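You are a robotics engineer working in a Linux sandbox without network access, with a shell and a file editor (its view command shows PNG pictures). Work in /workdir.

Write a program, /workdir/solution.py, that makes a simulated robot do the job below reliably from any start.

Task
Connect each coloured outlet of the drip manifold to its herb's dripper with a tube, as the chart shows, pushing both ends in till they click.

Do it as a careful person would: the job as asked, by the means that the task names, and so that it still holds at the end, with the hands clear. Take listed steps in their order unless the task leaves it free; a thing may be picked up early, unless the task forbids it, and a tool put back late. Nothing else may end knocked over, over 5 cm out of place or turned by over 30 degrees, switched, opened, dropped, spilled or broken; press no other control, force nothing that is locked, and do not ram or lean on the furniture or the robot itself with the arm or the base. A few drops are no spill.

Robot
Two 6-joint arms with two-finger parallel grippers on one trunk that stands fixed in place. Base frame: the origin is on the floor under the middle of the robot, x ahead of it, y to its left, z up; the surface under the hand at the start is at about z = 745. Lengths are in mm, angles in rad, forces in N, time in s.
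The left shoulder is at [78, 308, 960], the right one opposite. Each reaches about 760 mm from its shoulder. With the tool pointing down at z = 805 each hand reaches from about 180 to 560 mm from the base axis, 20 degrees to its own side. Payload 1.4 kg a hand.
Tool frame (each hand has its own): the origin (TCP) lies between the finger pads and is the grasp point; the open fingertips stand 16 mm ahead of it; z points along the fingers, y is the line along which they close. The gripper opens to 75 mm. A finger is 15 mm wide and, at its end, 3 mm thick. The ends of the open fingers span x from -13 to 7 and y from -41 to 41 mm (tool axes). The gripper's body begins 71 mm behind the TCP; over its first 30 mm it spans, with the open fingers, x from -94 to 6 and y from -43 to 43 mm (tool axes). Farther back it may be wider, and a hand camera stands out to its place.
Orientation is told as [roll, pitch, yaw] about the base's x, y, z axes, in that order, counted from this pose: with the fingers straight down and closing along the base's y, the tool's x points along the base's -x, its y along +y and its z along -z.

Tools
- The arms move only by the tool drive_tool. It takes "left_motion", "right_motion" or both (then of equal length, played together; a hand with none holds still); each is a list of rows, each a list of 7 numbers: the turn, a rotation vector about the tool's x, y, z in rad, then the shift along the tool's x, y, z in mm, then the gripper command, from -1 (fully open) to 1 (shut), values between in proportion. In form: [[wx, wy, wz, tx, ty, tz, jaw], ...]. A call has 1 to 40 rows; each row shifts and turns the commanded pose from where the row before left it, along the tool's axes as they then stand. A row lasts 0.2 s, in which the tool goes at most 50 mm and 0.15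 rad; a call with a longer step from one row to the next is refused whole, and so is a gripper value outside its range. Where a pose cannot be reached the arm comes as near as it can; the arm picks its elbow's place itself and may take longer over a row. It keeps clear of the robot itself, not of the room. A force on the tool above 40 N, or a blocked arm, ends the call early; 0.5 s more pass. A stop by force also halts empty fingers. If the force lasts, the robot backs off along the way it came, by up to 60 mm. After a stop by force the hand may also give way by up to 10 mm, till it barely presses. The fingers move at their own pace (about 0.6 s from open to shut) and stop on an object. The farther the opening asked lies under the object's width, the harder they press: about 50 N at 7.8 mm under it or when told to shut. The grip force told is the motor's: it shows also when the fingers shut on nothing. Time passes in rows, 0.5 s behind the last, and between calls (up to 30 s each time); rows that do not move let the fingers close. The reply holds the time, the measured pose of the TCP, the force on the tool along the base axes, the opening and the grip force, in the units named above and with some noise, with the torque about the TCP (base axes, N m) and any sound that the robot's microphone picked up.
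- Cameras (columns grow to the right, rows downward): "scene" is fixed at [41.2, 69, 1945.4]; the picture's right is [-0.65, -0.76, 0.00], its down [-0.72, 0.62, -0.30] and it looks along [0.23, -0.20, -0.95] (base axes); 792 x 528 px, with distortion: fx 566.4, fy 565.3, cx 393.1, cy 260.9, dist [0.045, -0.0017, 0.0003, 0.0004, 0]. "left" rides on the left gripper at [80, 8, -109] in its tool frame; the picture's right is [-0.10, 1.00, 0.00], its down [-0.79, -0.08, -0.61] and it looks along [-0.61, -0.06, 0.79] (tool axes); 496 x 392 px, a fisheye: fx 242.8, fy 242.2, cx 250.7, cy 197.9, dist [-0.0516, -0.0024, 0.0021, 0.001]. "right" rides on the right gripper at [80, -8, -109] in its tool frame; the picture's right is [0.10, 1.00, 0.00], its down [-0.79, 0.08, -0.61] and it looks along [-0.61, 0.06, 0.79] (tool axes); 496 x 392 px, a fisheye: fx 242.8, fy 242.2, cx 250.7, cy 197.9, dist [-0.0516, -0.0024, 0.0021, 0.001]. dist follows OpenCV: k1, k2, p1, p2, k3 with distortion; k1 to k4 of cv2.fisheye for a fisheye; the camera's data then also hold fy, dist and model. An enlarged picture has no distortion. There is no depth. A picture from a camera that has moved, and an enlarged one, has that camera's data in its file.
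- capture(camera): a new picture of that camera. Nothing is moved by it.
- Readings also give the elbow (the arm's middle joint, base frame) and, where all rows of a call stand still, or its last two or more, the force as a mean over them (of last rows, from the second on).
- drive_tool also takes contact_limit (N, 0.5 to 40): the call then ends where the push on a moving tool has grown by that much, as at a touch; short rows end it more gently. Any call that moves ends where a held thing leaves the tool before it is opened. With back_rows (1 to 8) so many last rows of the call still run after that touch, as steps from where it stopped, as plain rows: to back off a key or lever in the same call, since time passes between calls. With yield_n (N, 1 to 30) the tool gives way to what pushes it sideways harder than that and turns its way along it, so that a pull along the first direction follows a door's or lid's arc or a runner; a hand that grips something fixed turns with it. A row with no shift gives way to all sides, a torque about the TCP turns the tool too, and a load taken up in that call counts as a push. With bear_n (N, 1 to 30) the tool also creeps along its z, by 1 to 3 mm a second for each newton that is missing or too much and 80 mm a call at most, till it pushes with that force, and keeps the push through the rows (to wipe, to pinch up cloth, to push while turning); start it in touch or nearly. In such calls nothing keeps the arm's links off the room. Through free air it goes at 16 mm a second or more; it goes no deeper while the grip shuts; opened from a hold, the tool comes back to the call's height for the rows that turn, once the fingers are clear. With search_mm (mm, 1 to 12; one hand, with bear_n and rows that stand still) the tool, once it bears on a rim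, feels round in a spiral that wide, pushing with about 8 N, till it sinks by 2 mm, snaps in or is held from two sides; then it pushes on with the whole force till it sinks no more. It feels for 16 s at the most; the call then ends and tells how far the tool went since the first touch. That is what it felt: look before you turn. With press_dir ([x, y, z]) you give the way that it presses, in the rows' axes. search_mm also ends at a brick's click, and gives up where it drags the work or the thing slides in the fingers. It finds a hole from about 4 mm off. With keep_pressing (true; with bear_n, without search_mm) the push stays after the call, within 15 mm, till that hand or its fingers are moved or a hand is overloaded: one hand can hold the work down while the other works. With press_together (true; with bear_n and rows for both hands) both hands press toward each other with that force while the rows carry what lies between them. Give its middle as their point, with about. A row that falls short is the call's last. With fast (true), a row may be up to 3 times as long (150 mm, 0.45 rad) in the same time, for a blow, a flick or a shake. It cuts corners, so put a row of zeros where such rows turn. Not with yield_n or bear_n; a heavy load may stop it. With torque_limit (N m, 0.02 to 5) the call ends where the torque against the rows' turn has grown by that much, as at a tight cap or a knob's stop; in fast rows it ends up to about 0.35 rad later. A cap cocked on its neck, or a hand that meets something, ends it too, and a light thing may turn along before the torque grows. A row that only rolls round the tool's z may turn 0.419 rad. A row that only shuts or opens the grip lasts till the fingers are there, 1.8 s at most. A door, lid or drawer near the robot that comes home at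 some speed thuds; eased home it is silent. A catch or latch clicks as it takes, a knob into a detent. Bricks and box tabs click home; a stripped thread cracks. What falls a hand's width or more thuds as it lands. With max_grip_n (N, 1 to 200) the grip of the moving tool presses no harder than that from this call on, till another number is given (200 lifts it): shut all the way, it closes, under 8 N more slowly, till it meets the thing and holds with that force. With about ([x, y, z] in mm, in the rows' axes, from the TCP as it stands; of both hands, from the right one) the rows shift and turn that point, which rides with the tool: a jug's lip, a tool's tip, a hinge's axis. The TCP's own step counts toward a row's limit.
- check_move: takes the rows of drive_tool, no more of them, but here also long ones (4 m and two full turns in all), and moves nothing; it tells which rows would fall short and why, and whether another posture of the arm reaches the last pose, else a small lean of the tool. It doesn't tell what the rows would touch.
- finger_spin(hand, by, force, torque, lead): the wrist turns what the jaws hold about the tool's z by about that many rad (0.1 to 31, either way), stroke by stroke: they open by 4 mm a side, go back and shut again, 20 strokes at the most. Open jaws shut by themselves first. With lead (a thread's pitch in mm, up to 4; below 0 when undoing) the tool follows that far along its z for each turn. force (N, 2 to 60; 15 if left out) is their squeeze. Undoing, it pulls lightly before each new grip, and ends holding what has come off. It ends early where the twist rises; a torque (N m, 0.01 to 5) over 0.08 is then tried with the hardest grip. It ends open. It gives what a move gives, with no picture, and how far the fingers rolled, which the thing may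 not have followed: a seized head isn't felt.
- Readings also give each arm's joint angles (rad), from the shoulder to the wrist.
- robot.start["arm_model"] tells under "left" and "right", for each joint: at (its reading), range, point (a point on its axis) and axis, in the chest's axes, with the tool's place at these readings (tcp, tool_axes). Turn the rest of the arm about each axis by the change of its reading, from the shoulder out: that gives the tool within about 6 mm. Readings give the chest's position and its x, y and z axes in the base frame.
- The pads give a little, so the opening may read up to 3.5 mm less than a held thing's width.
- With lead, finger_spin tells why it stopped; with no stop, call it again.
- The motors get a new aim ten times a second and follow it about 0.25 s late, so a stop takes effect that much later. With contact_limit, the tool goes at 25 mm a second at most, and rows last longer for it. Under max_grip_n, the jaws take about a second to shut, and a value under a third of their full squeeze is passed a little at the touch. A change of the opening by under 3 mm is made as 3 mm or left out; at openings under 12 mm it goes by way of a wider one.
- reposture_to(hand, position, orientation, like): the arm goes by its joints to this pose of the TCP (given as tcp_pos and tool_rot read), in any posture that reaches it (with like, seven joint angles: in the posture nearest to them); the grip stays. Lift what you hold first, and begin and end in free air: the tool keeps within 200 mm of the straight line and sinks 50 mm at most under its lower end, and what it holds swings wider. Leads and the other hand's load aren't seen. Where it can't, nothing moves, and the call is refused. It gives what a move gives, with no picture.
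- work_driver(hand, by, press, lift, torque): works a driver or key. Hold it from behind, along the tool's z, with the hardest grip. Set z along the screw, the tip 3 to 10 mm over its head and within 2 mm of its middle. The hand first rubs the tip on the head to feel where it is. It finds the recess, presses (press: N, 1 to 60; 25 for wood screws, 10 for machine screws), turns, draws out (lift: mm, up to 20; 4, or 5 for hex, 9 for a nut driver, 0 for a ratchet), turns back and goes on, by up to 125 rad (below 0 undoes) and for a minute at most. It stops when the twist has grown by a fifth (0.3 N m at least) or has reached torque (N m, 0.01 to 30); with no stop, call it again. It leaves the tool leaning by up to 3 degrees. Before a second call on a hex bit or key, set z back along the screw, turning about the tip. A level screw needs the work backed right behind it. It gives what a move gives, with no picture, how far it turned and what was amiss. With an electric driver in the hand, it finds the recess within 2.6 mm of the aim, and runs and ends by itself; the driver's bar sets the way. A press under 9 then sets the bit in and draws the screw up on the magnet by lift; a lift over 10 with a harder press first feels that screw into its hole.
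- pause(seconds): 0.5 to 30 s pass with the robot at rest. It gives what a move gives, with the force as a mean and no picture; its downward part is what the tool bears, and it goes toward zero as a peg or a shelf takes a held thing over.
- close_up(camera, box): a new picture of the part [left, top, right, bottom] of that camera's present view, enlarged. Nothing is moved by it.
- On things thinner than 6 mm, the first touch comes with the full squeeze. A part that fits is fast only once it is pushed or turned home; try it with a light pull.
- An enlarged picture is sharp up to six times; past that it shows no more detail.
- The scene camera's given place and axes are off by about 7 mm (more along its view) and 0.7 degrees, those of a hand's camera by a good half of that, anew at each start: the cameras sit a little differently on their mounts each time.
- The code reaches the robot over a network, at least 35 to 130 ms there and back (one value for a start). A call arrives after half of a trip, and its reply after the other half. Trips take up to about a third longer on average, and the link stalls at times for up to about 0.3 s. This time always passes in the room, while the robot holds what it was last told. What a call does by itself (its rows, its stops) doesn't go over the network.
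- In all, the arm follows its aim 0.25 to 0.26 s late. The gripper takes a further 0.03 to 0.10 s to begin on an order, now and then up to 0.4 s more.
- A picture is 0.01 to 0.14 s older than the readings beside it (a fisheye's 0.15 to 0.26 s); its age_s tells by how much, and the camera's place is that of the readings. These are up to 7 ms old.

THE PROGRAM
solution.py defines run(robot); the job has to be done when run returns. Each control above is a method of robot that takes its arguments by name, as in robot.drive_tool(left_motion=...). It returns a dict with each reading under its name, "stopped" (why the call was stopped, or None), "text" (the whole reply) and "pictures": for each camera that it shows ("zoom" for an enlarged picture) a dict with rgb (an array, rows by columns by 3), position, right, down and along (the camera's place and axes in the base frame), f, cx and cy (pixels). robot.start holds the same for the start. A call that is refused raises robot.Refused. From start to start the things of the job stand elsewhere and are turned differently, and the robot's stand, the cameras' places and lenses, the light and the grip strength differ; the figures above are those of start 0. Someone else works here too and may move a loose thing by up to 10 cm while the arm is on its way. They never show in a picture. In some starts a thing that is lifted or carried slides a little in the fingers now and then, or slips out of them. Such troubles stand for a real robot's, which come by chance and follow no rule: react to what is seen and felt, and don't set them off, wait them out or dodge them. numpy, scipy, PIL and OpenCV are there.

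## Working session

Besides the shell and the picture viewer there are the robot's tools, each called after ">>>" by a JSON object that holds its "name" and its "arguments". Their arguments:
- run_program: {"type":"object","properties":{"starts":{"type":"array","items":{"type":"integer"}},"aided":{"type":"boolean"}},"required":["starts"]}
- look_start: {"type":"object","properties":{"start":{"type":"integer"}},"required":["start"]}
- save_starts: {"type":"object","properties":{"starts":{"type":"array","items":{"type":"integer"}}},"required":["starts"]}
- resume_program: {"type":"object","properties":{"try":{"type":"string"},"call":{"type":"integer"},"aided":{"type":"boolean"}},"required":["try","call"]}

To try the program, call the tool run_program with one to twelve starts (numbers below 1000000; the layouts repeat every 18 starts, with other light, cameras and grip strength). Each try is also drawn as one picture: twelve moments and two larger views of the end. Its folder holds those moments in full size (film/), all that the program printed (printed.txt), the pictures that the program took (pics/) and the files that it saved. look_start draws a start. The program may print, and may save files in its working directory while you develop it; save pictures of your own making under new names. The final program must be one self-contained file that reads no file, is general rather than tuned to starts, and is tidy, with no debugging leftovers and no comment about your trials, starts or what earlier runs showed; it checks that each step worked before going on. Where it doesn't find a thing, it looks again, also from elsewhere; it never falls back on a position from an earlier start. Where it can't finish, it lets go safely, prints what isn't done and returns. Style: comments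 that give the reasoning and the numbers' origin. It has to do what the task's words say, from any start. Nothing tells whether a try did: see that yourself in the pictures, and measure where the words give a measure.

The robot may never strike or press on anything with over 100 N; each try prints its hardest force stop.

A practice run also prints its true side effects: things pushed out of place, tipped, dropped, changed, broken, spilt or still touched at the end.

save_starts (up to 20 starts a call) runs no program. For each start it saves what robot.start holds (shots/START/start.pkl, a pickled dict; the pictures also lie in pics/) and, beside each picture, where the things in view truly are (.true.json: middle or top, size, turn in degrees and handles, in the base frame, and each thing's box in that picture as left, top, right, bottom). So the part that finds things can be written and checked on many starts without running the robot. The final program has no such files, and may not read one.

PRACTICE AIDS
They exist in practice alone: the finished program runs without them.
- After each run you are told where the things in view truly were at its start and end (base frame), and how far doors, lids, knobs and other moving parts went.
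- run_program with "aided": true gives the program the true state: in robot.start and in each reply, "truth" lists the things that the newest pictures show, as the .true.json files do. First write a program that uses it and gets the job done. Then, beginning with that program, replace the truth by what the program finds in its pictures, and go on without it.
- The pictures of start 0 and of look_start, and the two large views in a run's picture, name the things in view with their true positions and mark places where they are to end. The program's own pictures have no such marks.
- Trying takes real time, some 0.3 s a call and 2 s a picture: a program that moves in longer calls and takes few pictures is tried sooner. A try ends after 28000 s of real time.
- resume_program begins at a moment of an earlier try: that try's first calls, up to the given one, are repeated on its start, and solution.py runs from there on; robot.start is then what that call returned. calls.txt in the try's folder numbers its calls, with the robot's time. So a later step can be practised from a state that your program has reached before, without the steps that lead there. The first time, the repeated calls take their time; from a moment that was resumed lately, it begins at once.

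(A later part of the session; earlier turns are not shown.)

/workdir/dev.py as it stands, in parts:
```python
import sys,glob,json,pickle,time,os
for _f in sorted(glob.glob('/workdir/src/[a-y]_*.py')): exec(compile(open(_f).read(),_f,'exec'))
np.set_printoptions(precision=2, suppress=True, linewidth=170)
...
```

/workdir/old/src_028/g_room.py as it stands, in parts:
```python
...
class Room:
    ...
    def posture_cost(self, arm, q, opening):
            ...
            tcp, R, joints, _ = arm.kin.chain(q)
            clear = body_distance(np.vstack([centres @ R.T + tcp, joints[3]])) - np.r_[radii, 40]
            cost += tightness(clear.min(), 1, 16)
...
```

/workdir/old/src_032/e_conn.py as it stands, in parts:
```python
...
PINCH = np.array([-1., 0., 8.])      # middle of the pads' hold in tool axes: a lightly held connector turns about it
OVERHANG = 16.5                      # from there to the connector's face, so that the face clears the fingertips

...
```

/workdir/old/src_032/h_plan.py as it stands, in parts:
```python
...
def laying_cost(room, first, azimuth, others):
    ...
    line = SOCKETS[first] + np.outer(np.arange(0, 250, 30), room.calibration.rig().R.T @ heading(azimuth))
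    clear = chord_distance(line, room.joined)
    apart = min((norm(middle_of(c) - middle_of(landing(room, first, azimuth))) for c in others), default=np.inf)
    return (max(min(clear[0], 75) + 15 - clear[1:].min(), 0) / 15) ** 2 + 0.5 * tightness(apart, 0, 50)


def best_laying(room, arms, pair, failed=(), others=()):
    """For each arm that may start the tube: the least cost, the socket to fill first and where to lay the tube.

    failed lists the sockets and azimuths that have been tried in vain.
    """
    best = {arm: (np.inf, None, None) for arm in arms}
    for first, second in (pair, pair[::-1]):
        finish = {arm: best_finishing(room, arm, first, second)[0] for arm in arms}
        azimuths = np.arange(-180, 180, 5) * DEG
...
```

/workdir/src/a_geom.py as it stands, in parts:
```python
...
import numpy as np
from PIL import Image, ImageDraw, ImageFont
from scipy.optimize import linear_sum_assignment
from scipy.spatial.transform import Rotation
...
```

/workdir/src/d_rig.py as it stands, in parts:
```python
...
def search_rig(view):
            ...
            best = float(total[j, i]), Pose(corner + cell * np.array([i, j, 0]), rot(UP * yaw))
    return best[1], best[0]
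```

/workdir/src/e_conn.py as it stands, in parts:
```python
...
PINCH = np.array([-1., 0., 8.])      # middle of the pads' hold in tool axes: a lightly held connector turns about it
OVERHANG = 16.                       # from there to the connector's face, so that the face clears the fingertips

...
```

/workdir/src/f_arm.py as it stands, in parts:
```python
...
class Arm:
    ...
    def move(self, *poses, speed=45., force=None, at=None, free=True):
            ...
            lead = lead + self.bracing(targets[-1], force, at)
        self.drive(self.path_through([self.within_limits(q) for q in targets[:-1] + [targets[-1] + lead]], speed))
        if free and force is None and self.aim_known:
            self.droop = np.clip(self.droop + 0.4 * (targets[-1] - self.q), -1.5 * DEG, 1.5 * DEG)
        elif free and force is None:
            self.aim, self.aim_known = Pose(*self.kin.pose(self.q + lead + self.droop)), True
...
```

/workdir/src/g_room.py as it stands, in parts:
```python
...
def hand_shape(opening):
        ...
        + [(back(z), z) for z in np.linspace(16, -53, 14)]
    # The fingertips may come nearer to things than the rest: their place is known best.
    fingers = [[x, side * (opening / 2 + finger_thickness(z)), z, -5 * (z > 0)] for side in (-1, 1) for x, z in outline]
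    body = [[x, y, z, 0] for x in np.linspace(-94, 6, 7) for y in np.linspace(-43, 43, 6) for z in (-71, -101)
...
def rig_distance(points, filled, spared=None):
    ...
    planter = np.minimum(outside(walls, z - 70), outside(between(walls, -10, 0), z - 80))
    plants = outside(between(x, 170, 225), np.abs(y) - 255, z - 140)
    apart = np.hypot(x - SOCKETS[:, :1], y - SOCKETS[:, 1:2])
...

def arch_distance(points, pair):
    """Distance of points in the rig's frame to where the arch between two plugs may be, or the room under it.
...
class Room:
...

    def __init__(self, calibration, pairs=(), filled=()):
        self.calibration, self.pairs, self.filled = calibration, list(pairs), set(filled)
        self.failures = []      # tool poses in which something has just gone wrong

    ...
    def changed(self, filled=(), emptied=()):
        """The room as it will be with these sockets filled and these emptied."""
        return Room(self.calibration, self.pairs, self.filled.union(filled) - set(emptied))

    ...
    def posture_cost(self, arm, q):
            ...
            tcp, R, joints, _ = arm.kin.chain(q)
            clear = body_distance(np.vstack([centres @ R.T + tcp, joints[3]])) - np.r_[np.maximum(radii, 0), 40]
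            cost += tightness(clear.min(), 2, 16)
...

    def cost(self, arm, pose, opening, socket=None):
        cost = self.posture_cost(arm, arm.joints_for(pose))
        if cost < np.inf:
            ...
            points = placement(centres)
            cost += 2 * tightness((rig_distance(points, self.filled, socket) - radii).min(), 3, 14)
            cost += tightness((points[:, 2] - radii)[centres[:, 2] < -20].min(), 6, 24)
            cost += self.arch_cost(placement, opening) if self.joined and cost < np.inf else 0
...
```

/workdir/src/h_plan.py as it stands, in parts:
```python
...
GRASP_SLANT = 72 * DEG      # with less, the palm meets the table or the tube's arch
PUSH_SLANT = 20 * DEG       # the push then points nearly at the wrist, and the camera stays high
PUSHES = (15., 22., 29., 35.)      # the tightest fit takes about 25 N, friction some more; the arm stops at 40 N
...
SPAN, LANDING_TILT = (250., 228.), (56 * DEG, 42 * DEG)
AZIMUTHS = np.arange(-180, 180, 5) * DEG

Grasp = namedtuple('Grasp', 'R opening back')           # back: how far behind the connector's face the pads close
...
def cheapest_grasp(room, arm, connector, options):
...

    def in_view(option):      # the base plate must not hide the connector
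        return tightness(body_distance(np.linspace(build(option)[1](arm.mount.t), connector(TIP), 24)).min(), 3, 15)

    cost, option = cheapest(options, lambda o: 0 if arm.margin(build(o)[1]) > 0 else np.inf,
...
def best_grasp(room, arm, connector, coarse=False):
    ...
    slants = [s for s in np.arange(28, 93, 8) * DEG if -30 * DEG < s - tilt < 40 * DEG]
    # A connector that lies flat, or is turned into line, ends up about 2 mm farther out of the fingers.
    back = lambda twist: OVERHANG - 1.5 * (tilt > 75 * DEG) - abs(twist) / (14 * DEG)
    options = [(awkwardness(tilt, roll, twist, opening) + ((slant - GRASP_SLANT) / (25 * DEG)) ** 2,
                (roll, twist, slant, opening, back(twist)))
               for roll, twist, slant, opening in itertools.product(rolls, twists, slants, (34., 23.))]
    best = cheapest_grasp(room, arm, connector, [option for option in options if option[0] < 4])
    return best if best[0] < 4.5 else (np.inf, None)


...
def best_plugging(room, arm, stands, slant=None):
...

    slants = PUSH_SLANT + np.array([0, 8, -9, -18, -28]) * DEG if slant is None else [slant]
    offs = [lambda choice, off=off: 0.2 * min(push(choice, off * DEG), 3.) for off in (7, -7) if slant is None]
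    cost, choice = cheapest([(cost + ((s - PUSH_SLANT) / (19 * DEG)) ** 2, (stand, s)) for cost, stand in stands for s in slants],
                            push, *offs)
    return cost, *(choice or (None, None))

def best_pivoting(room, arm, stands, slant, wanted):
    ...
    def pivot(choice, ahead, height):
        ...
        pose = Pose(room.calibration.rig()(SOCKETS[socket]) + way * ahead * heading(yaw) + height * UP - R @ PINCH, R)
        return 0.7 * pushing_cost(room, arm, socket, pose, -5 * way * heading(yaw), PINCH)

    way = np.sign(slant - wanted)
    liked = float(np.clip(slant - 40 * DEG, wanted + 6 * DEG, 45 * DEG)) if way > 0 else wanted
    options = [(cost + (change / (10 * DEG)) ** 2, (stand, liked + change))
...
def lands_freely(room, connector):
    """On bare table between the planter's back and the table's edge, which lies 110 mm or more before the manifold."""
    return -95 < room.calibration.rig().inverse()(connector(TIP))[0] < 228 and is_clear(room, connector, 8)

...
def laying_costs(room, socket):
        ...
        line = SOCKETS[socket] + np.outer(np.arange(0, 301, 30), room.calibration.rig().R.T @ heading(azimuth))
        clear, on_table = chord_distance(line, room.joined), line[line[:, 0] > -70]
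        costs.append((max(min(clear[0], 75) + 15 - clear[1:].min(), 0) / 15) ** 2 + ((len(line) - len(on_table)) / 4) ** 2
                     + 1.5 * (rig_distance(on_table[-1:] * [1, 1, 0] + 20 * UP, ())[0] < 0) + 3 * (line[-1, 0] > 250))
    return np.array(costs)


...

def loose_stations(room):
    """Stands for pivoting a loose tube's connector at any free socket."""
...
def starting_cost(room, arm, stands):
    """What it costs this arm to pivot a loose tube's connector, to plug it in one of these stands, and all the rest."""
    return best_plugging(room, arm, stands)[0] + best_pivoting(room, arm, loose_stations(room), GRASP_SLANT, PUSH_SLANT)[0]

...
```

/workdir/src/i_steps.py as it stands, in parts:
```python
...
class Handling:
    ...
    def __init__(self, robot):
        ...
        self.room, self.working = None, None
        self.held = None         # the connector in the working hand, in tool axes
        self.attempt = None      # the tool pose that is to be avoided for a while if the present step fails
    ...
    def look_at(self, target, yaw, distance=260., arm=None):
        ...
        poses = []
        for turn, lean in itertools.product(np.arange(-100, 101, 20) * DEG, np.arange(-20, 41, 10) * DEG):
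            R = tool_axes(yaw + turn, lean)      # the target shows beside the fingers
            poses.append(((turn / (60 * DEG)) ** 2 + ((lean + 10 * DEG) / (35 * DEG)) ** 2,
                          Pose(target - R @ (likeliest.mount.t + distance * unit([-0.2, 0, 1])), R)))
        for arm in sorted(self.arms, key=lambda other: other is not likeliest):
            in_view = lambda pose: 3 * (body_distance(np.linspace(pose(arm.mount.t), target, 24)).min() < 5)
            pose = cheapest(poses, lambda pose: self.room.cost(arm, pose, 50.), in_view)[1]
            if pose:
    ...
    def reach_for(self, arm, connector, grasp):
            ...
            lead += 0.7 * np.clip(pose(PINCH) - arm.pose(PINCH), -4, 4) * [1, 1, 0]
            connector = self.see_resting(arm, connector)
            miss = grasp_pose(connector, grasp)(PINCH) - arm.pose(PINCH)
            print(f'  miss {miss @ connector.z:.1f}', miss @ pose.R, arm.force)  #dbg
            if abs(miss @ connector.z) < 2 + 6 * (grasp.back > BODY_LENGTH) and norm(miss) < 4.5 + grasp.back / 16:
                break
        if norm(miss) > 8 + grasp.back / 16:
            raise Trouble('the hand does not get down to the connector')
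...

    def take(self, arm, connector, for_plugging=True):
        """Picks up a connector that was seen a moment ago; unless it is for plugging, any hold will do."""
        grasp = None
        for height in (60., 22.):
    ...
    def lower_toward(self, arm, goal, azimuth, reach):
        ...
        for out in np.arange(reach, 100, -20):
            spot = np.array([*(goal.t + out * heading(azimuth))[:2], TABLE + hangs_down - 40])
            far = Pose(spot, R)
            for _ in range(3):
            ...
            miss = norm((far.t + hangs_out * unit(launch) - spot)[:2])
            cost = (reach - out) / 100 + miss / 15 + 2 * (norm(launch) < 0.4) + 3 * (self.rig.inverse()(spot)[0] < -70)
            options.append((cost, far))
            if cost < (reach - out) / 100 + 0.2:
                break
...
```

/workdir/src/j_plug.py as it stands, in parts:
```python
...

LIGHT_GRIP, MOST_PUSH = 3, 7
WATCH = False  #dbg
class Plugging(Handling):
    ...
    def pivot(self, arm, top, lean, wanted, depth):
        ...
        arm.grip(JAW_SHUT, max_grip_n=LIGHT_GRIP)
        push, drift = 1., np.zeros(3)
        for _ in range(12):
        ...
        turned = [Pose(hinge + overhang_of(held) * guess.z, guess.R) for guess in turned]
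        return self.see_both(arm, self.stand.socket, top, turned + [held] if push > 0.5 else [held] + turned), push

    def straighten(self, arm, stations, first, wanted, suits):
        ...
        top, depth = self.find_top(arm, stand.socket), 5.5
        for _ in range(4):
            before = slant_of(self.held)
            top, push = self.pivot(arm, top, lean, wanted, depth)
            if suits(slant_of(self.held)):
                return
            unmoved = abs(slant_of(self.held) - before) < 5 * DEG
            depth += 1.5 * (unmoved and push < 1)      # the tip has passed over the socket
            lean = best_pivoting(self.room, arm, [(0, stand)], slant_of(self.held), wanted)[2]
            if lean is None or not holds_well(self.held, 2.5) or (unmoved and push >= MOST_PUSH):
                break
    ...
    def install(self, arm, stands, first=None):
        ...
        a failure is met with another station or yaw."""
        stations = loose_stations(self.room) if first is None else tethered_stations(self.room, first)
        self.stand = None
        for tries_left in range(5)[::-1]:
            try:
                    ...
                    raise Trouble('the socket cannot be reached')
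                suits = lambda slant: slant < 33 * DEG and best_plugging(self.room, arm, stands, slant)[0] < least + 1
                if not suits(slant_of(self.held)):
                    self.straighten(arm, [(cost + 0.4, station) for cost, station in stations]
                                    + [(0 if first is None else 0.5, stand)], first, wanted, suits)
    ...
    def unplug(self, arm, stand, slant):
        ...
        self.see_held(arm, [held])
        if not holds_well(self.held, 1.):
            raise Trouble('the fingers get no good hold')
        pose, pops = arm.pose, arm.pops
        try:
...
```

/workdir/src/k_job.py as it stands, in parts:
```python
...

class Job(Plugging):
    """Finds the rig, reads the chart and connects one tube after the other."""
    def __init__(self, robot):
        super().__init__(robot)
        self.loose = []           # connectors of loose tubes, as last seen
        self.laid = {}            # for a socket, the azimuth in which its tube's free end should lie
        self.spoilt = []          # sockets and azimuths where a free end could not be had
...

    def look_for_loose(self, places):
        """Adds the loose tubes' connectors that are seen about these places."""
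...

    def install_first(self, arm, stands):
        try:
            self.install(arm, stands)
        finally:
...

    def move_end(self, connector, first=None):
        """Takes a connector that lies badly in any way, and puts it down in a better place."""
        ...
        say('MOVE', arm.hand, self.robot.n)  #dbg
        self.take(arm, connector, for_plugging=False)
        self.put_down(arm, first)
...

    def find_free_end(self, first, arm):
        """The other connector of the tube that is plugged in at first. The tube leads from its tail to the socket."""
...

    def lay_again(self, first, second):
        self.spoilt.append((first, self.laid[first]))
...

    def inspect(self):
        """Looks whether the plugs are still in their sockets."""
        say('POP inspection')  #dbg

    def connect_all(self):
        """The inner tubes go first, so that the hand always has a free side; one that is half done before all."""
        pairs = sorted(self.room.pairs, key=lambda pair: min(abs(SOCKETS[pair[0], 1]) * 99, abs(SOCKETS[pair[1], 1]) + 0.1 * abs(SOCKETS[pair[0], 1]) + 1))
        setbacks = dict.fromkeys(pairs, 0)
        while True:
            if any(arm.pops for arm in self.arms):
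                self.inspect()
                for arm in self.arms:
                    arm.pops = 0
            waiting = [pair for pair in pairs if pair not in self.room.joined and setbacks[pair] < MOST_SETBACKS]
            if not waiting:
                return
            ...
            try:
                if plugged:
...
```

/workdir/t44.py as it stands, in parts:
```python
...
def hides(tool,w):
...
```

```bash
cd /workdir && cp -r src old/src_038 && python - <<'E'
def sub(f,a,b,n=1):
    p='/workdir/src/'+f; s=open(p).read(); assert s.count(a)>=1,(f,a); open(p,'w').write(s.replace(a,b) if n==0 else s.replace(a,b,n))
sub('a_geom.py','from PIL import Image, ImageDraw, ImageFont\n','')
# ---- droop
sub('f_arm.py',"""            self.droop = np.clip(self.droop + 0.4 * (targets[-1] - self.q), -1.5 * DEG, 1.5 * DEG)
""","""            droop = self.droop + np.clip(0.4 * (targets[-1] - self.q), -0.6 * DEG, 0.6 * DEG)
            self.droop = np.clip(droop, -DEG, DEG)      # more than that is an error in the tracked command
            self.aim = Pose(*self.kin.pose(self.within_limits(targets[-1] + lead, was) - droop + self.droop))
""")
sub('f_arm.py',"""        self.drive(self.path_through([self.within_limits(q) for q in targets[:-1] + [targets[-1] + lead]], speed))
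""","""        commands = [self.within_limits(q) for q in targets[:-1] + [targets[-1] + lead]]
        self.drive(self.path_through(commands, speed))
""")
sub('f_arm.py',"self.within_limits(targets[-1] + lead, was) - droop","commands[-1] - droop")
# ---- room
sub('g_room.py',"""    # The fingertips may come nearer to things than the rest: their place is known best.
    fingers = [[x, side * (opening / 2 + finger_thickness(z)), z, -5 * (z > 0)] for side""","""    fingers = [[x, side * (opening / 2 + finger_thickness(z)), z, 0] for side""")
sub('g_room.py',"np.r_[np.maximum(radii, 0), 40]","np.r_[radii, 40]")
sub('g_room.py',"outside(between(x, 170, 225), np.abs(y) - 255, z - 140)","outside(between(x, 162, 232), np.abs(y) - 255, z - 148)")
sub('g_room.py',"""    def __init__(self, calibration, pairs=(), filled=()):
        self.calibration, self.pairs, self.filled = calibration, list(pairs), set(filled)
""","""    def __init__(self, calibration, chart=None, pairs=(), filled=()):
        self.calibration, self.pairs, self.filled = calibration, list(pairs), set(filled)
        self.chart = chart      # in the rig's frame
""")
sub('g_room.py',"Room(self.calibration, self.pairs,","Room(self.calibration, self.chart, self.pairs,")
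sub('g_room.py',"""    def cost(self, arm, pose, opening, socket=None):
""","""    def cost(self, arm, pose, opening, socket=None, spare=0.):
        \"\"\"At a socket the fingertips' place is known best, so there they may come nearer to things than the rest.\"\"\"
""")
sub('g_room.py',"""            cost += 2 * tightness((rig_distance(points, self.filled, socket) - radii).min(), 3, 14)
""","""            clear = rig_distance(points, self.filled, socket) + (1 if socket is None else 5) * (centres[:, 2] > 0)
            if self.chart:
                clear = np.minimum(clear, chart_distance(self.chart.inverse()(points)) - 15)
            cost += 2 * tightness((clear - radii).min() - spare, 3, 14)
""")
sub('g_room.py',"""def arch_distance(""","""def chart_distance(points):
    \"\"\"Distance of points in the chart's frame to its board and the stand behind that.\"\"\"
    return outside((DOTS[0] - points) @ cross(CHART_DOWN, CHART_RIGHT), between(points[:, 1], -300, 130), points[:, 2] - 275)


def arch_distance(""")
# ---- plan
sub('e_conn.py',"OVERHANG = 16.   ","OVERHANG = 16.5  ")
sub('h_plan.py',"PUSH_SLANT = 20 * DEG       # the push then points nearly at the wrist, and the camera stays high",
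 "PUSH_SLANT = 29 * DEG       # with less, the palm kinks the tube; with more, the push bends the soft wrist\nMOST_SLANT = 42 * DEG")
sub('h_plan.py',"""    # A connector that lies flat, or is turned into line, ends up about 2 mm farther out of the fingers.
    back = lambda twist: OVERHANG - 1.5 * (tilt > 75 * DEG) - abs(twist) / (14 * DEG)
""","""    back = lambda twist: OVERHANG - abs(twist) / (14 * DEG)      # turned into line, it ends up farther out
""")
sub('h_plan.py',"""    def in_view(option):      # the base plate must not hide the connector
        return tightness(body_distance(np.linspace(build(option)[1](arm.mount.t), connector(TIP), 24)).min(), 3, 15)
""","""    def in_view(option):      # the base plate must not hide the connector, nor must it be seen end-on
        sight = np.linspace(build(option)[1](arm.mount.t), connector(TIP), 24)
        return tightness(body_distance(sight).min(), 3, 15) + 2 * tightness(angle_between(sight[1] - sight[0], connector.z), 0.4, 0.8)
""")
sub('h_plan.py',"""    slants = PUSH_SLANT + np.array([0, 8, -9, -18, -28]) * DEG if slant is None else [slant]
    offs = [lambda choice, off=off: 0.2 * min(push(choice, off * DEG), 3.) for off in (7, -7) if slant is None]
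    cost, choice = cheapest([(cost + ((s - PUSH_SLANT) / (19 * DEG)) ** 2, (stand, s)) for cost, stand in stands for s in slants],
                            push, *offs)
""","""    slants = PUSH_SLANT + np.array([0, 6, -8, -16, -25, -35]) * DEG if slant is None else [slant]
    offs = [lambda choice, off=off: 0.2 * min(push(choice, off * DEG), 3.) for off in (7, -7) if slant is None]
    own = lambda s: (max(s - PUSH_SLANT, 0) / (12 * DEG)) ** 2 + (min(s - PUSH_SLANT, 0) / (20 * DEG)) ** 2 * (slant is None)
    cost, choice = cheapest([(cost + own(s), (stand, s)) for cost, stand in stands for s in slants], push, *offs)
""")
sub('h_plan.py',"socket, pose, -5 * way * heading(yaw), PINCH)","socket, pose, -7 * way * heading(yaw), PINCH)")
sub('h_plan.py',"np.clip(slant - 40 * DEG, wanted + 6 * DEG, 45 * DEG)","np.clip(slant - 40 * DEG, wanted, 45 * DEG)")
sub('h_plan.py',"""        clear, on_table = chord_distance(line, room.joined), line[line[:, 0] > -70]
        costs.append((max(min(clear[0], 75) + 15 - clear[1:].min(), 0) / 15) ** 2 + ((len(line) - len(on_table)) / 4) ** 2
                     + 1.5 * (rig_distance(on_table[-1:] * [1, 1, 0] + 20 * UP, ())[0] < 0) + 3 * (line[-1, 0] > 250))
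    return np.array(costs)
""","""        clear = chord_distance(line, room.joined)
        costs.append((max(min(clear[0], 75) + 15 - clear[1:].min(), 0) / 15) ** 2 + (max(FRONT - line[-1, 0], 0) / 25) ** 2
                     + 1.5 * (rig_distance(line[-1:] * [1, 1, 0] + 20 * UP, ())[0] < 0) + 3 * (line[-1, 0] > 250))
    return np.array(costs)


def with_laying_reach(room, arm, stands):
    \"\"\"The stands with what it costs this arm to reach out till the hanging end, 120 mm from the hand, is set down.\"\"\"
    def cost(socket, yaw, azimuth):
        out = (room.calibration.rig()(SOCKETS[socket]) + 290 * heading(azimuth) - 120 * heading(yaw) - arm.kin.base)[:2]
        return 3 * tightness(-norm(out), -660, -530) + 2 * tightness(-abs(wrap(yaw - azimuth_of(out))), -150 * DEG, -105 * DEG)
    return [(own + cost(*stand), stand) for own, stand in stands if cost(*stand) < np.inf]
""")
sub('h_plan.py',"AZIMUTHS = np.arange(-180, 180, 5) * DEG\n","FRONT = -92.                # the table's edge lies 110 mm or more before the manifold\nAZIMUTHS = np.arange(-180, 180, 5) * DEG\n")
sub('h_plan.py',"""    \"\"\"On bare table between the planter's back and the table's edge, which lies 110 mm or more before the manifold.\"\"\"
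    return -95 <""","""    \"\"\"On bare table, between its edge and the planter's back.\"\"\"
    return FRONT <""")
sub('h_plan.py',"""def loose_stations(room):""","""def loose_stations(room, arm):""")
sub('h_plan.py',"""if option[0] < 4]
    return stations
""","""if option[0] < 4]
    return with_laying_reach(room, arm, stations)
""")
sub('h_plan.py',"""    return best_plugging(room, arm, stands)[0] + best_pivoting(room, arm, loose_stations(room), GRASP_SLANT, PUSH_SLANT)[0]""",
"""    return best_plugging(room, arm, with_laying_reach(room, arm, stands))[0] \\
        + best_pivoting(room, arm, loose_stations(room, arm), GRASP_SLANT, PUSH_SLANT)[0]""")
# ---- steps
sub('i_steps.py',"cheapest(poses, lambda pose: self.room.cost(arm, pose, 50.), in_view)","cheapest(poses, lambda pose: self.room.cost(arm, pose, 75., spare=12), in_view)")
sub('i_steps.py',"""        for turn, lean in itertools.product(np.arange(-100, 101, 20) * DEG, np.arange(-20, 41, 10) * DEG):
            R = tool_axes(yaw + turn, lean)      # the target shows beside the fingers
            poses.append(((turn / (60 * DEG)) ** 2 + ((lean + 10 * DEG) / (35 * DEG)) ** 2,
                          Pose(target - R @ (likeliest.mount.t + distance * unit([-0.2, 0, 1])), R)))
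""","""        for turn, lean, more in itertools.product(np.arange(-100, 101, 20) * DEG, np.arange(-20, 41, 10) * DEG, (0, 50)):
            R = tool_axes(yaw + turn, lean)      # the target shows beside the fingers
            poses.append(((turn / (60 * DEG)) ** 2 + ((lean + 10 * DEG) / (35 * DEG)) ** 2 + more / 100,
                          Pose(target - R @ (likeliest.mount.t + (distance + more) * unit([-0.2, 0, 1])), R)))
""")
sub('i_steps.py',"""    def take(self, arm, connector, for_plugging=True):
        \"\"\"Picks up a connector that was seen a moment ago; unless it is for plugging, any hold will do.\"\"\"
""","""    def take(self, arm, connector, for_plugging=True, is_meant=None):
        \"\"\"Picks up a connector that was seen a moment ago; unless it is for plugging, any hold will do.

        is_meant tests, from close by, that it is the right one.
        \"\"\"
""")
sub('i_steps.py',"""            connector = self.see_resting(arm, connector)
        for _ in range(3):
""","""            connector = self.see_resting(arm, connector)
            if is_meant and not is_meant(connector):
                self.loose.append(connector)
                raise Trouble('this connector belongs to another tube')
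        for _ in range(3):
""")
sub('i_steps.py',"""        self.held = None         # the connector in""","""        self.loose = []          # connectors of loose tubes, as last seen
        self.held = None         # the connector in""")
sub('i_steps.py',"""            spot = np.array([*(goal.t + out * heading(azimuth))[:2], TABLE + hangs_down - 40])
""","""            most = np.arccos(np.clip((FRONT - self.rig.inverse()(goal.t)[0]) / out, -1, 1))      # to stay over the table
            spot = np.array([*(goal.t + out * heading(np.clip(wrap(azimuth), -most, most)))[:2], TABLE + hangs_down - 40])
""")
sub('i_steps.py'," + 2 * (norm(launch) < 0.4) + 3 * (self.rig.inverse()(spot)[0] < -70)"," + 2 * (norm(launch) < 0.4)")
sub('i_steps.py',"cost = (reach - out) / 100 + miss / 15","cost = (reach - out) / 60 + miss / 25")
sub('i_steps.py',"if cost < (reach - out) / 100 + 0.2:","if cost < (reach - out) / 60 + 0.2:")
# ---- plug
sub('j_plug.py',"LIGHT_GRIP, MOST_PUSH = 3, 7","""# Turning a connector takes a push of about 0.4 times the grip, and up to 3 N more against the tube. At a push as
# high as the grip it slides out instead, so the grip must not be too light.
LIGHT_GRIP, FIRST_PUSH, MOST_PUSH = 10, 3., 10.5""")
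sub('j_plug.py',"push, drift = 1., np.zeros(3)","push, drift = FIRST_PUSH, np.zeros(3)")
sub('j_plug.py',"turned + [held] if push > 0.5 else [held] + turned), push","turned + [held] if push > 1.5 else [held] + turned), push")
sub('j_plug.py',"(unmoved and push < 1) ","(unmoved and push < 2) ")
sub('j_plug.py',"""        for _ in range(4):
            before = slant_of(self.held)
            top, push = self.pivot(arm, top, lean, wanted, depth)
            if suits(slant_of(self.held)):
                return
""","""        for done in range(3):
            before = slant_of(self.held)
            top, push = self.pivot(arm, top, lean, wanted, depth)
            if suits(slant_of(self.held), 2 + 1.5 * done):
                return
""")
sub('j_plug.py',"holds_well(self.held, 2.5)","holds_well(self.held, 3.5)",0)
sub('j_plug.py',"""        stations = loose_stations(self.room) if first is None else tethered_stations(self.room, first)
""","""        stations = loose_stations(self.room, arm) if first is None else tethered_stations(self.room, first)
        stands = with_laying_reach(self.room, arm, stands) if first is None else stands
""")
sub('j_plug.py',"""                suits = lambda slant: slant < 33 * DEG and best_plugging(self.room, arm, stands, slant)[0] < least + 1
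                if not suits(slant_of(self.held)):
""","""
                def suits(slant, leeway):      # each pivot kinks the tube a little and shifts the connector in the pads
                    leeway += 3 * (abs(slant - wanted) < 8 * DEG)
                    return slant < MOST_SLANT and best_plugging(self.room, arm, stands, slant)[0] < least + leeway

                if not suits(slant_of(self.held), 2):
""")
sub('j_plug.py',"for tries_left in range(5)[::-1]:","for tries_left in range(4)[::-1]:")
sub('j_plug.py',"""        if not holds_well(self.held, 1.):
            raise Trouble('the fingers get no good hold')
        pose, pops""","""        if not holds_well(self.held, 2.):
            raise Trouble('the fingers get no good hold')
        pose, pops""")
E
python - <<'E'
exec(open('/workdir/dev.py').read())
print([round(search_rig(View(start(s)['pictures']['scene']))[1],2) for s in range(18)])
print([round(search_rig(View(start(s)['pictures']['left']))[1],2) for s in range(18)])
print(chart_distance(np.array([[-200,0,0],[0,0,212],[-50,0,212],[50,0,100.]])))
E
cat t13.py
```

```text
[2.23, 2.23, 2.03, 2.17, 2.22, 2.08, 1.72, 2.2, 1.42, 1.73, 1.39, 2.1, 1.43, 1.82, 2.08, 2.08, 2.19, 1.68]
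[1.45, 0.96, 1.74, 1.23, 1.21, 1.09, 1.03, 0.99, 1.61, 0.99, 0.94, 1.97, 0.98, 1.2, 1.19, 0.99, 1.23, 1.0]
[-67.21   0.   -43.3   99.3 ]
exec(open('/workdir/dev.py').read())
from multiprocessing import Pool
class R: pass
RIG=[(284,-194),(284,-154),(338,-2),(328,-200),(328,-196),(268,-190),(379,48),(280,-248),(328,2),(282,-128),(326,0),(230,-104),(330,4),(329,98),(230,-172),(334,-10),(282,-142),(274,-154)]
M=[1,0,4,2,3,6,5]
ORDER=list(map(int,sys.argv[1]))
def one(s):
    r=R(); r.start=start(s); arms=[Arm(r,h) for h in HANDS]; cal=Calibration(Pose([*RIG[s],745])); room=Room(cal,[(o,7+d) for o,d in enumerate(M)]); t=time.time()
    for a in arms: a.calibration=cal
    out=f'{s} {RIG[s]}'; tot=[]
    d=lambda a:f'{wrap(a)/DEG:.0f}'
    for o in ORDER:
        pair=(o,7+M[o]); LC={f:landing_costs(room.changed([f]),arms,f,sum(pair)-f) for f in pair}
        stands=sum([starting_stands(room,f,LC[f]) for f in pair],[]); LS=loose_stations(room)
        P={a:(best_plugging(room,a,stands),best_pivoting(room,a,LS,76*DEG,PUSH_SLANT)) for a in arms}
        a=min(arms,key=lambda a:P[a][0][0]+P[a][1][0]); (c,st,sl),(cp,sp,lean)=P[a]; other=max(v[0][0]+v[1][0] for v in P.values()); tot.append(c+cp)
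        if st is None or sp is None: out+=f'\n   {o}: none'
        else:
            f=st.socket; sec=sum(pair)-f; r2=room.changed([f]); L=st.azimuth+0.35*wrap(st.yaw-st.azimuth); e=landing(room,f,L)
            a2=min(arms,key=lambda a:min(best_grasp(r2,a,e)[0],7)+finishing_cost(r2,a,f,sec)); c2,s2,sl2=best_plugging(r2,a2,tethered_stands(r2,f,sec)); c3,s3,_=best_pivoting(r2,a2,tethered_stations(r2,f),GRASP_SLANT,PUSH_SLANT)
            out+=f'\n   {o}: {c+cp:.1f} ({other:.1f}) {a.hand[0]} piv {sp.socket} y{d(sp.yaw)} a{d(sp.azimuth)} [{cp:.1f}] plug {f} y{d(st.yaw)} a{d(st.azimuth)} s{d(sl)} [{best_plugging(room,a,[(0,st)])[0]:.1f}] -> {a2.hand[0]} L{d(L)} g{best_grasp(r2,a2,e)[0]:.1f}'
            if s2 and s3: out+=f' piv {s3.socket} y{d(s3.yaw)} [{c3:.1f}] plug {sec} y{d(s2.yaw)} s{d(sl2)} [{c2:.1f}] need {tube_needed(room,f,sec,s2.yaw):.0f}'
        room=room.changed(pair)
    return out+f'  t={time.time()-t:.0f}' if os.environ.get('V') else f'{s} '+' '.join(f'{x:4.1f}' for x in tot)+f' = {sum(tot):.1f}'
with Pool(2) as P:
    for o in P.map(one,list(map(int,sys.argv[2:])),1): print(o)
```

```bash
cd /workdir && python - <<'E'
def sub(f,a,b,n=1):
    p='/workdir/src/'+f; s=open(p).read(); assert s.count(a)>=1,(f,a); open(p,'w').write(s.replace(a,b) if n==0 else s.replace(a,b,n))
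sub('g_room.py',"(DOTS[0] - points) @","(points - DOTS[0]) @")
p='/workdir/src/k_job.py'; s=open(p).read()
i,j=s.index("class Job(Plugging):"),s.index("    def look_for_loose")
s=s[:i]+'''# Poses to see the rig from, for the left hand and mirrored for the right: x, y and z in the rig's frame, yaw and lean.
SURVEY = [(50, 130, 185, 0, 22), (20, 170, 130, -100, 10), (70, -60, 175, 50, 30), (0, 150, 120, 0, -25), (20, 100, 140, 80, 20)]


class Survey(Plugging):
    """Finds the rig, calibrates the arms on it and reads the chart."""

    def __init__(self, robot):
        super().__init__(robot)
        self.reading = Reading()

    def scene(self, points=None):
        """The fixed camera's picture, enlarged to these points if they are given."""
        view = View(self.robot.capture(camera='scene')['pictures']['scene'])
        if points is None:
            return view
        return View(self.robot.close_up(camera='scene', box=view.box_around(points, 40))['pictures']['zoom'])

    def overviews(self):
        """Pictures of the whole table: the fixed camera's, and if that has not done, the hands'."""
        yield self.scene()
        for arm, side in zip(self.arms, (1, -1)):
            self.travel(arm, Pose([330, side * 200, CLEAR_HEIGHT + 30], tool_axes(-side * 20 * DEG, 20 * DEG)))
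            yield View(self.robot.capture(camera=arm.hand)['pictures'][arm.hand])

    def sight_from(self, arm, x, y, z, yaw, lean):
        """Looks at the rig from this pose, or from as much farther to its own side as the arm needs. Returns the
        picture and the rig's pose in it; either may be None."""
        side = 1 if arm.hand == 'left' else -1
        poses = (Pose(self.rig([x, side * (y + out), z]), tool_axes(side * yaw * DEG, lean * DEG)) for out in range(0, 400, 25))
        pose = next((pose for pose in poses if self.room.cost(arm, pose, 75.) < 0.5), None)
        if pose is None:
            return None, None
        self.travel(arm, pose, TABLE + 200)
        view = arm.look()
        rig = arm.sight_rig(view)
        note('survey', view, rig=rig)  #dbg
        if rig:
            self.reading.see_outlets(view, rig, arm.hides())
        return view, rig

    def see_labels(self, arm, rig, which):
        view = arm.look_closely(self.rig(LABELS[which]), 45)
        self.reading.see_labels(view, self.rig, arm.hides())
        note('labels', view, rig=self.rig)  #dbg

    def calibrate(self, arm):
        """Lets a hand see the rig in several postures; the low ones only once a high one has borne out its place."""
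        sightings = 0
        for i, pose in enumerate(SURVEY):
            if sightings or pose[2] > 170:
                rig = self.sight_from(arm, *pose)[1]
                sightings += rig is not None
                if rig and i == 0:
                    self.see_labels(arm, rig, slice(0, 4) if arm.hand == 'left' else slice(3, 7))
        return sightings >= 2

    def see_chart(self, view, rig, enlarged, hidden=None):
        """Finds the chart in a picture that shows the rig at this pose, and reads it in enlarged(its corners)."""
        chart, clarity = search_chart(view, rig)
        chart, quality = fit_chart(view, chart, hidden)
        if clarity > 0.4 and quality > 0.6:
            self.room.chart = self.room.chart or rig.inverse() @ chart
            view = enlarged(chart(np.vstack([DOTS, DOTS + NAME_TO * CHART_RIGHT])))
            self.reading.see_chart(view, fit_chart(view, chart, hidden)[0], hidden)

    def survey(self):
        for arm in self.arms:
            arm.drive(arm.path_through([PARKED], 45))
        for attempt, view in enumerate(self.overviews()):
            rig = search_rig(view)
            self.room = Room(Calibration(rig))
            print('rig', rig.t); self.robot.box = self.robot.box or view.box_around(rig([50, 0, 80]), 400)  #dbg
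            for arm in self.arms:
                arm.calibration = self.room.calibration
            if attempt == 0:
                self.see_chart(view, rig, self.scene)
            if all(map(self.calibrate, self.arms)):
                return
        raise Trouble('the manifold is not found')

    def read_chart(self):
        """Which outlet feeds which dripper. While that is in doubt, the hands look at chart and labels from nearer."""
        for y, arm in itertools.product((60, 160, -40), self.arms):
            pairs = self.reading.pairs()
            if pairs:
                return pairs
            view, _ = self.sight_from(arm, 130, y, 290, -10, 68)
            if view:
                self.see_chart(view, self.rig, lambda points: arm.look_closely(points, 30), arm.hides())
            rig = self.sight_from(arm, 30, y, 150, 0, 25)[1]
            for which in (slice(0, 3), slice(2, 5), slice(4, 7)) if rig else ():
                self.see_labels(arm, rig, which)
        raise Trouble('the chart cannot be read')


class Job(Survey):
    """Connects one tube after the other."""

    def __init__(self, robot):
        super().__init__(robot)
        self.laid = {}            # for a socket, the azimuth in which its tube's free end should lie
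        self.spoilt = []          # sockets and azimuths where a free end could not be had
        self.prospects = {}       # for a pair, what it would cost each arm to start its tube
        self.tries = 0            # at the present free end since its tube was laid

'''+s[j:]
s=s.replace("see_labels(self, arm, rig, which)","see_labels(self, arm, which)").replace("self.see_labels(arm, rig, ","self.see_labels(arm, ")
s=s.replace("""    def install_first(self, arm, stands):
        try:""","""    def install_first(self, arm, stands):
        self.tries = 0
        try:""")
i,j=s.index("    def find_free_end"),s.index("    def lay_again")
s=s[:i]+'''    def strangeness(self, first, connector):
        """How little this looks like the free end of the tube at first: under 1 it does, over 3 it cannot be.

        That end lies some 230 mm from the plug and leans on its spigot, and the tube leads from its tail to the plug.
        """
        anchor = self.rig(SOCKETS[first])
        out = (middle_of(connector) - anchor) * [1, 1, 0]
        askew = norm(cross(unit(out), connector.z * [1, 1, 0])) + 2 * max(0., -unit(out) @ connector.z)
        flat = connector.z[2] > -0.2
        among_loose = abs(self.rig.inverse()(connector.t)[1]) > 255
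        known = any(norm(middle_of(connector) - middle_of(other)) < 14 for other in self.loose)
        doubt = max(0., 170 - norm(out)) / 120 + 1.5 * askew + 0.3 * flat
        return max(0., norm(connector([0, 0, -60]) - anchor) - 235) / 15 + known * (1 + 2 * flat) \\
            + (2 * doubt if flat and among_loose else min(doubt, 2.5))

    def find_free_end(self, first, arm):
        """The other connector of the tube that is plugged in at first, or None."""
        anchor, seen = self.rig(SOCKETS[first]), []
        strangeness = functools.partial(self.strangeness, first)
        for turn, reach, enough in ((0, 1, 1), (0, 0.5, 1.5), (60, 0.9, 1.5), (-60, 0.9, 2), (120, 0.9, 2), (-120, 0.9, 2), (180, 0.9, 3)):
            azimuth = self.laid[first] + turn * DEG
            target = anchor + reach * SPAN[first >= COUNT] * heading(azimuth)
            try:
                arm, view = self.look_at(np.array([*target[:2], TABLE]), azimuth + np.pi, arm=arm)
                seen += self.connectors_in(arm, view, lambda point: norm((point - anchor)[:2]) < 350)
            except Trouble:
                pass
            print('  candidates', [(round(float(strangeness(c)), 1), *self.rig.inverse()(c.t).round().astype(int).tolist()) for c in seen])  #dbg
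            if min(map(strangeness, seen), default=enough) < enough:
                return min(seen, key=strangeness)
        return None

    def finish_tube(self, first):
        """Takes the free end of the tube that is plugged in at first and plugs it in. An end that lies badly is moved;
        where that cannot be done or things keep failing, the tube is pulled out and laid anew."""
        second = self.partner(first)
        self.tries += 1
        finishing = {arm: finishing_cost(self.room, arm, first, second) for arm in self.arms}
        if self.tries % 5 == 0 or min(finishing.values()) == np.inf:
            return self.lay_again(first, second)
        cost = lambda arm, c: best_grasp(self.room, arm, c)[0] + finishing[arm]
        expected = landing(self.room, first, self.laid[first])
        connector = self.find_free_end(first, min(self.arms, key=lambda arm: min(cost(arm, expected), 9 + finishing[arm])))
        if connector is None:
            return self.lay_again(first, second)
        arm = min(self.arms, key=lambda arm: cost(arm, connector))
        d = connector.t - self.rig(SOCKETS[first]); say(' E2', arm.hand, self.robot.n, 'landed', round(norm(d[:2])), 'err', round(wrap(azimuth_of(d) - self.laid[first]) / DEG), 'tilt', round(tilt_of(connector) / DEG), 'askew', round(wrap(azimuth_of(connector.z) - azimuth_of(d)) / DEG), 'cost', round(cost(arm, connector), 1))  #dbg
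        self.laid[first] = azimuth_of(connector.t - self.rig(SOCKETS[first]))
        is_meant = lambda c: self.strangeness(first, c) < 3
        if cost(arm, connector) < np.inf:
            self.take(arm, connector, is_meant=is_meant)
            return self.install(arm, tethered_stands(self.room, first, second), first)
        if self.tries % 5 > 2 or min(any_grasp(self.room, arm, connector)[0] for arm in self.arms) > 5:
            return self.lay_again(first, second)
        self.spoilt.append((first, self.laid[first]))
        self.move_end(connector, first, is_meant)

'''+s[j:]
s=s.replace("def move_end(self, connector, first=None):","def move_end(self, connector, first=None, is_meant=None):").replace("self.take(arm, connector, for_plugging=False)","self.take(arm, connector, False, is_meant)")
s=s.replace("self.finish_tube(*plugged, setbacks[pair])","self.finish_tube(*plugged)")
i=s.index("    def inspect(self)")
s=s[:i]+'''    def inspect(self):
        """Looks whether the plugs are in their sockets. One that two pictures fail to show counts as come out."""
        for arm in self.arms:
            arm.pops = 0
        misses = dict.fromkeys(self.room.filled, 0)
        for yaw, y in itertools.product(np.array([0, 40, -40]) * DEG, (110, -110)):
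            doubtful = [i for i, count in misses.items() if count < 2 and SOCKETS[i, 1] * y >= 0]
            if not doubtful:
                continue
            arm, _ = self.look_at(self.rig([50, y, 70]), yaw, 330.)
            view = arm.look_closely(self.rig(SOCKETS[doubtful]), 45)
            note('inspect', view, rig=self.rig)  #dbg
            for i in doubtful:
                body = self.rig(SOCKETS[i] + np.array([[a, b, z] for a in (-4, 4) for b in (-4, 4) for z in (8, 14, 20)]))
                shown = body[view.shows(body) & ~arm.hides()(view, body)]
                teal = np.mean(coolness(view.sample(view.project(shown))) > 0.5) if len(shown) > 8 else None
                print('  inspect', i, teal)  #dbg
                if teal is not None and teal > 0.2:
                    del misses[i]
                elif teal is not None:
                    misses[i] += 1
        for i in (i for i, count in misses.items() if count >= 2):
            say('POP', i, self.robot.n)  #dbg
            self.room.filled.discard(i)
            self.laid[self.partner(i)] = azimuth_of(self.rig.R @ (SOCKETS[i] - SOCKETS[self.partner(i)]))

    def connect_all(self):
        """The tubes go from the middle outward, so that the hand always has a free side; of two that cross, first the
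        one with the inner dripper. One that is half done comes before all."""
        outward = lambda pair: (pair[0] != COUNT // 2, abs(SOCKETS[pair[1], 1]), abs(SOCKETS[pair[0], 1]))
        pairs = sorted(self.room.pairs, key=outward)
        setbacks, inspected = dict.fromkeys(pairs, 0), False
        while True:
            waiting = [pair for pair in pairs if pair not in self.room.joined and setbacks[pair] < MOST_SETBACKS]
            if not waiting and inspected:
                return
            pair = max(waiting, key=lambda pair: len(self.room.filled & set(pair)), default=())
            plugged, count = self.room.filled & set(pair), len(self.room.filled)
            inspected = not waiting
            try:
                if not waiting or any(arm.pops for arm in self.arms):
                    self.inspect()
                elif plugged:
                    self.finish_tube(*plugged)
                else:
                    self.start_tube(waiting, setbacks[pair])
            except Trouble as trouble:
                say('TROUBLE', trouble, self.robot.n); self.robot.film(); self.robot.trouble()  #dbg
                self.recover(pair)
            if pair:
                setbacks[pair] += len(self.room.filled) <= count

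    def clear_hands(self):
        """The hand that worked last lets go and returns to its side; the other is there already."""
        for _ in range(2):
            try:
                return self.working and self.park(self.working)
            except Trouble:
                self.recover(())


def run(robot):
    job = Job(robot)
    robot.job = job  #dbg
    try:
        job.survey()
        job.room.pairs = job.read_chart()
        job.connect_all()
        for outlet, dripper in job.room.pairs:
            if (outlet, dripper) not in job.room.joined:
                print(f'Not done: the tube from outlet {outlet + 1} to dripper {dripper - COUNT + 1}, counted from the left.')
    except Trouble as trouble:
        print(f'Not done: no tube is connected, because {trouble}.')
    job.clear_hands()
'''
open(p,'w').write(s)
sub('d_rig.py',"""    \"\"\"The rig's pose from an overview, as two rows of seven evenly spaced discs, and how clear they are.\"\"\"""","""    \"\"\"The rig's pose from an overview, as two rows of seven evenly spaced discs.\"\"\"""")
sub('d_rig.py',"    return best[1], best[0]\n","    return best[1]\n")
E
cat > exp.py <<'E'
MAX_TROUBLES=10
_run=run
def run(robot):
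    robot=Spy(robot)
    try: _run(robot); robot.film()
    except Enough: pass
    finally: say('END', robot.job.room and len(robot.job.room.filled), 'cpu', round(_time.process_time())); save_log()
E
sed -i 's/room=Room(cal,\[/room=Room(cal,None,[/; s/LS=loose_stations(room)//; s/best_plugging(room,a,stands),best_pivoting(room,a,LS,/best_plugging(room,a,with_laying_reach(room,a,stands)),best_pivoting(room,a,loose_stations(room,a),/' t13.py
sh mk.sh; OMP_NUM_THREADS=1 python t13.py 3420615 $(seq 0 17)
```

```text
0  6.1  4.7  4.0  1.1  1.2  5.1  3.6 = 25.8
1  5.4  4.3  4.9  1.1  1.9  5.6  3.2 = 26.5
2  2.2  2.7  4.4  1.7  1.8  5.1  5.2 = 23.0
3  4.1  3.5  3.4  0.4  0.7  3.1  2.8 = 18.1
4  3.9  3.4  3.4  0.4  0.7  3.2  2.8 = 17.9
5  6.3  6.4  4.7  1.8  1.8  6.6  5.1 = 32.7
6  2.7  4.9  4.8  2.0  1.4  3.3  5.5 = 24.5
7  6.9  5.6  4.1  1.0  0.9  5.2  4.7 = 28.3
8  2.2  2.5  3.9  1.8  1.8  5.2  5.2 = 22.5
9  5.3  3.3  6.1  1.2  2.1  6.2  3.0 = 27.2
10  2.2  2.5  3.9  1.8  1.8  5.2  5.2 = 22.6
11  7.8 10.0  7.7  1.9  6.1  7.6 16.8 = 57.9
12  2.2  2.5  3.8  1.9  1.7  5.2  5.2 = 22.4
13  3.2  4.8  4.0  1.3  1.2  2.7  6.9 = 24.1
14  8.2 10.7  6.7  2.4  5.0  8.2 20.8 = 62.0
15  2.2  2.6  4.6  1.6  2.0  5.1  5.2 = 23.3
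16  5.4  3.6  5.3  1.3  2.1  5.9  3.2 = 26.7
17  5.8  4.7  5.2  1.2  2.1  6.8  3.9 = 29.8
```

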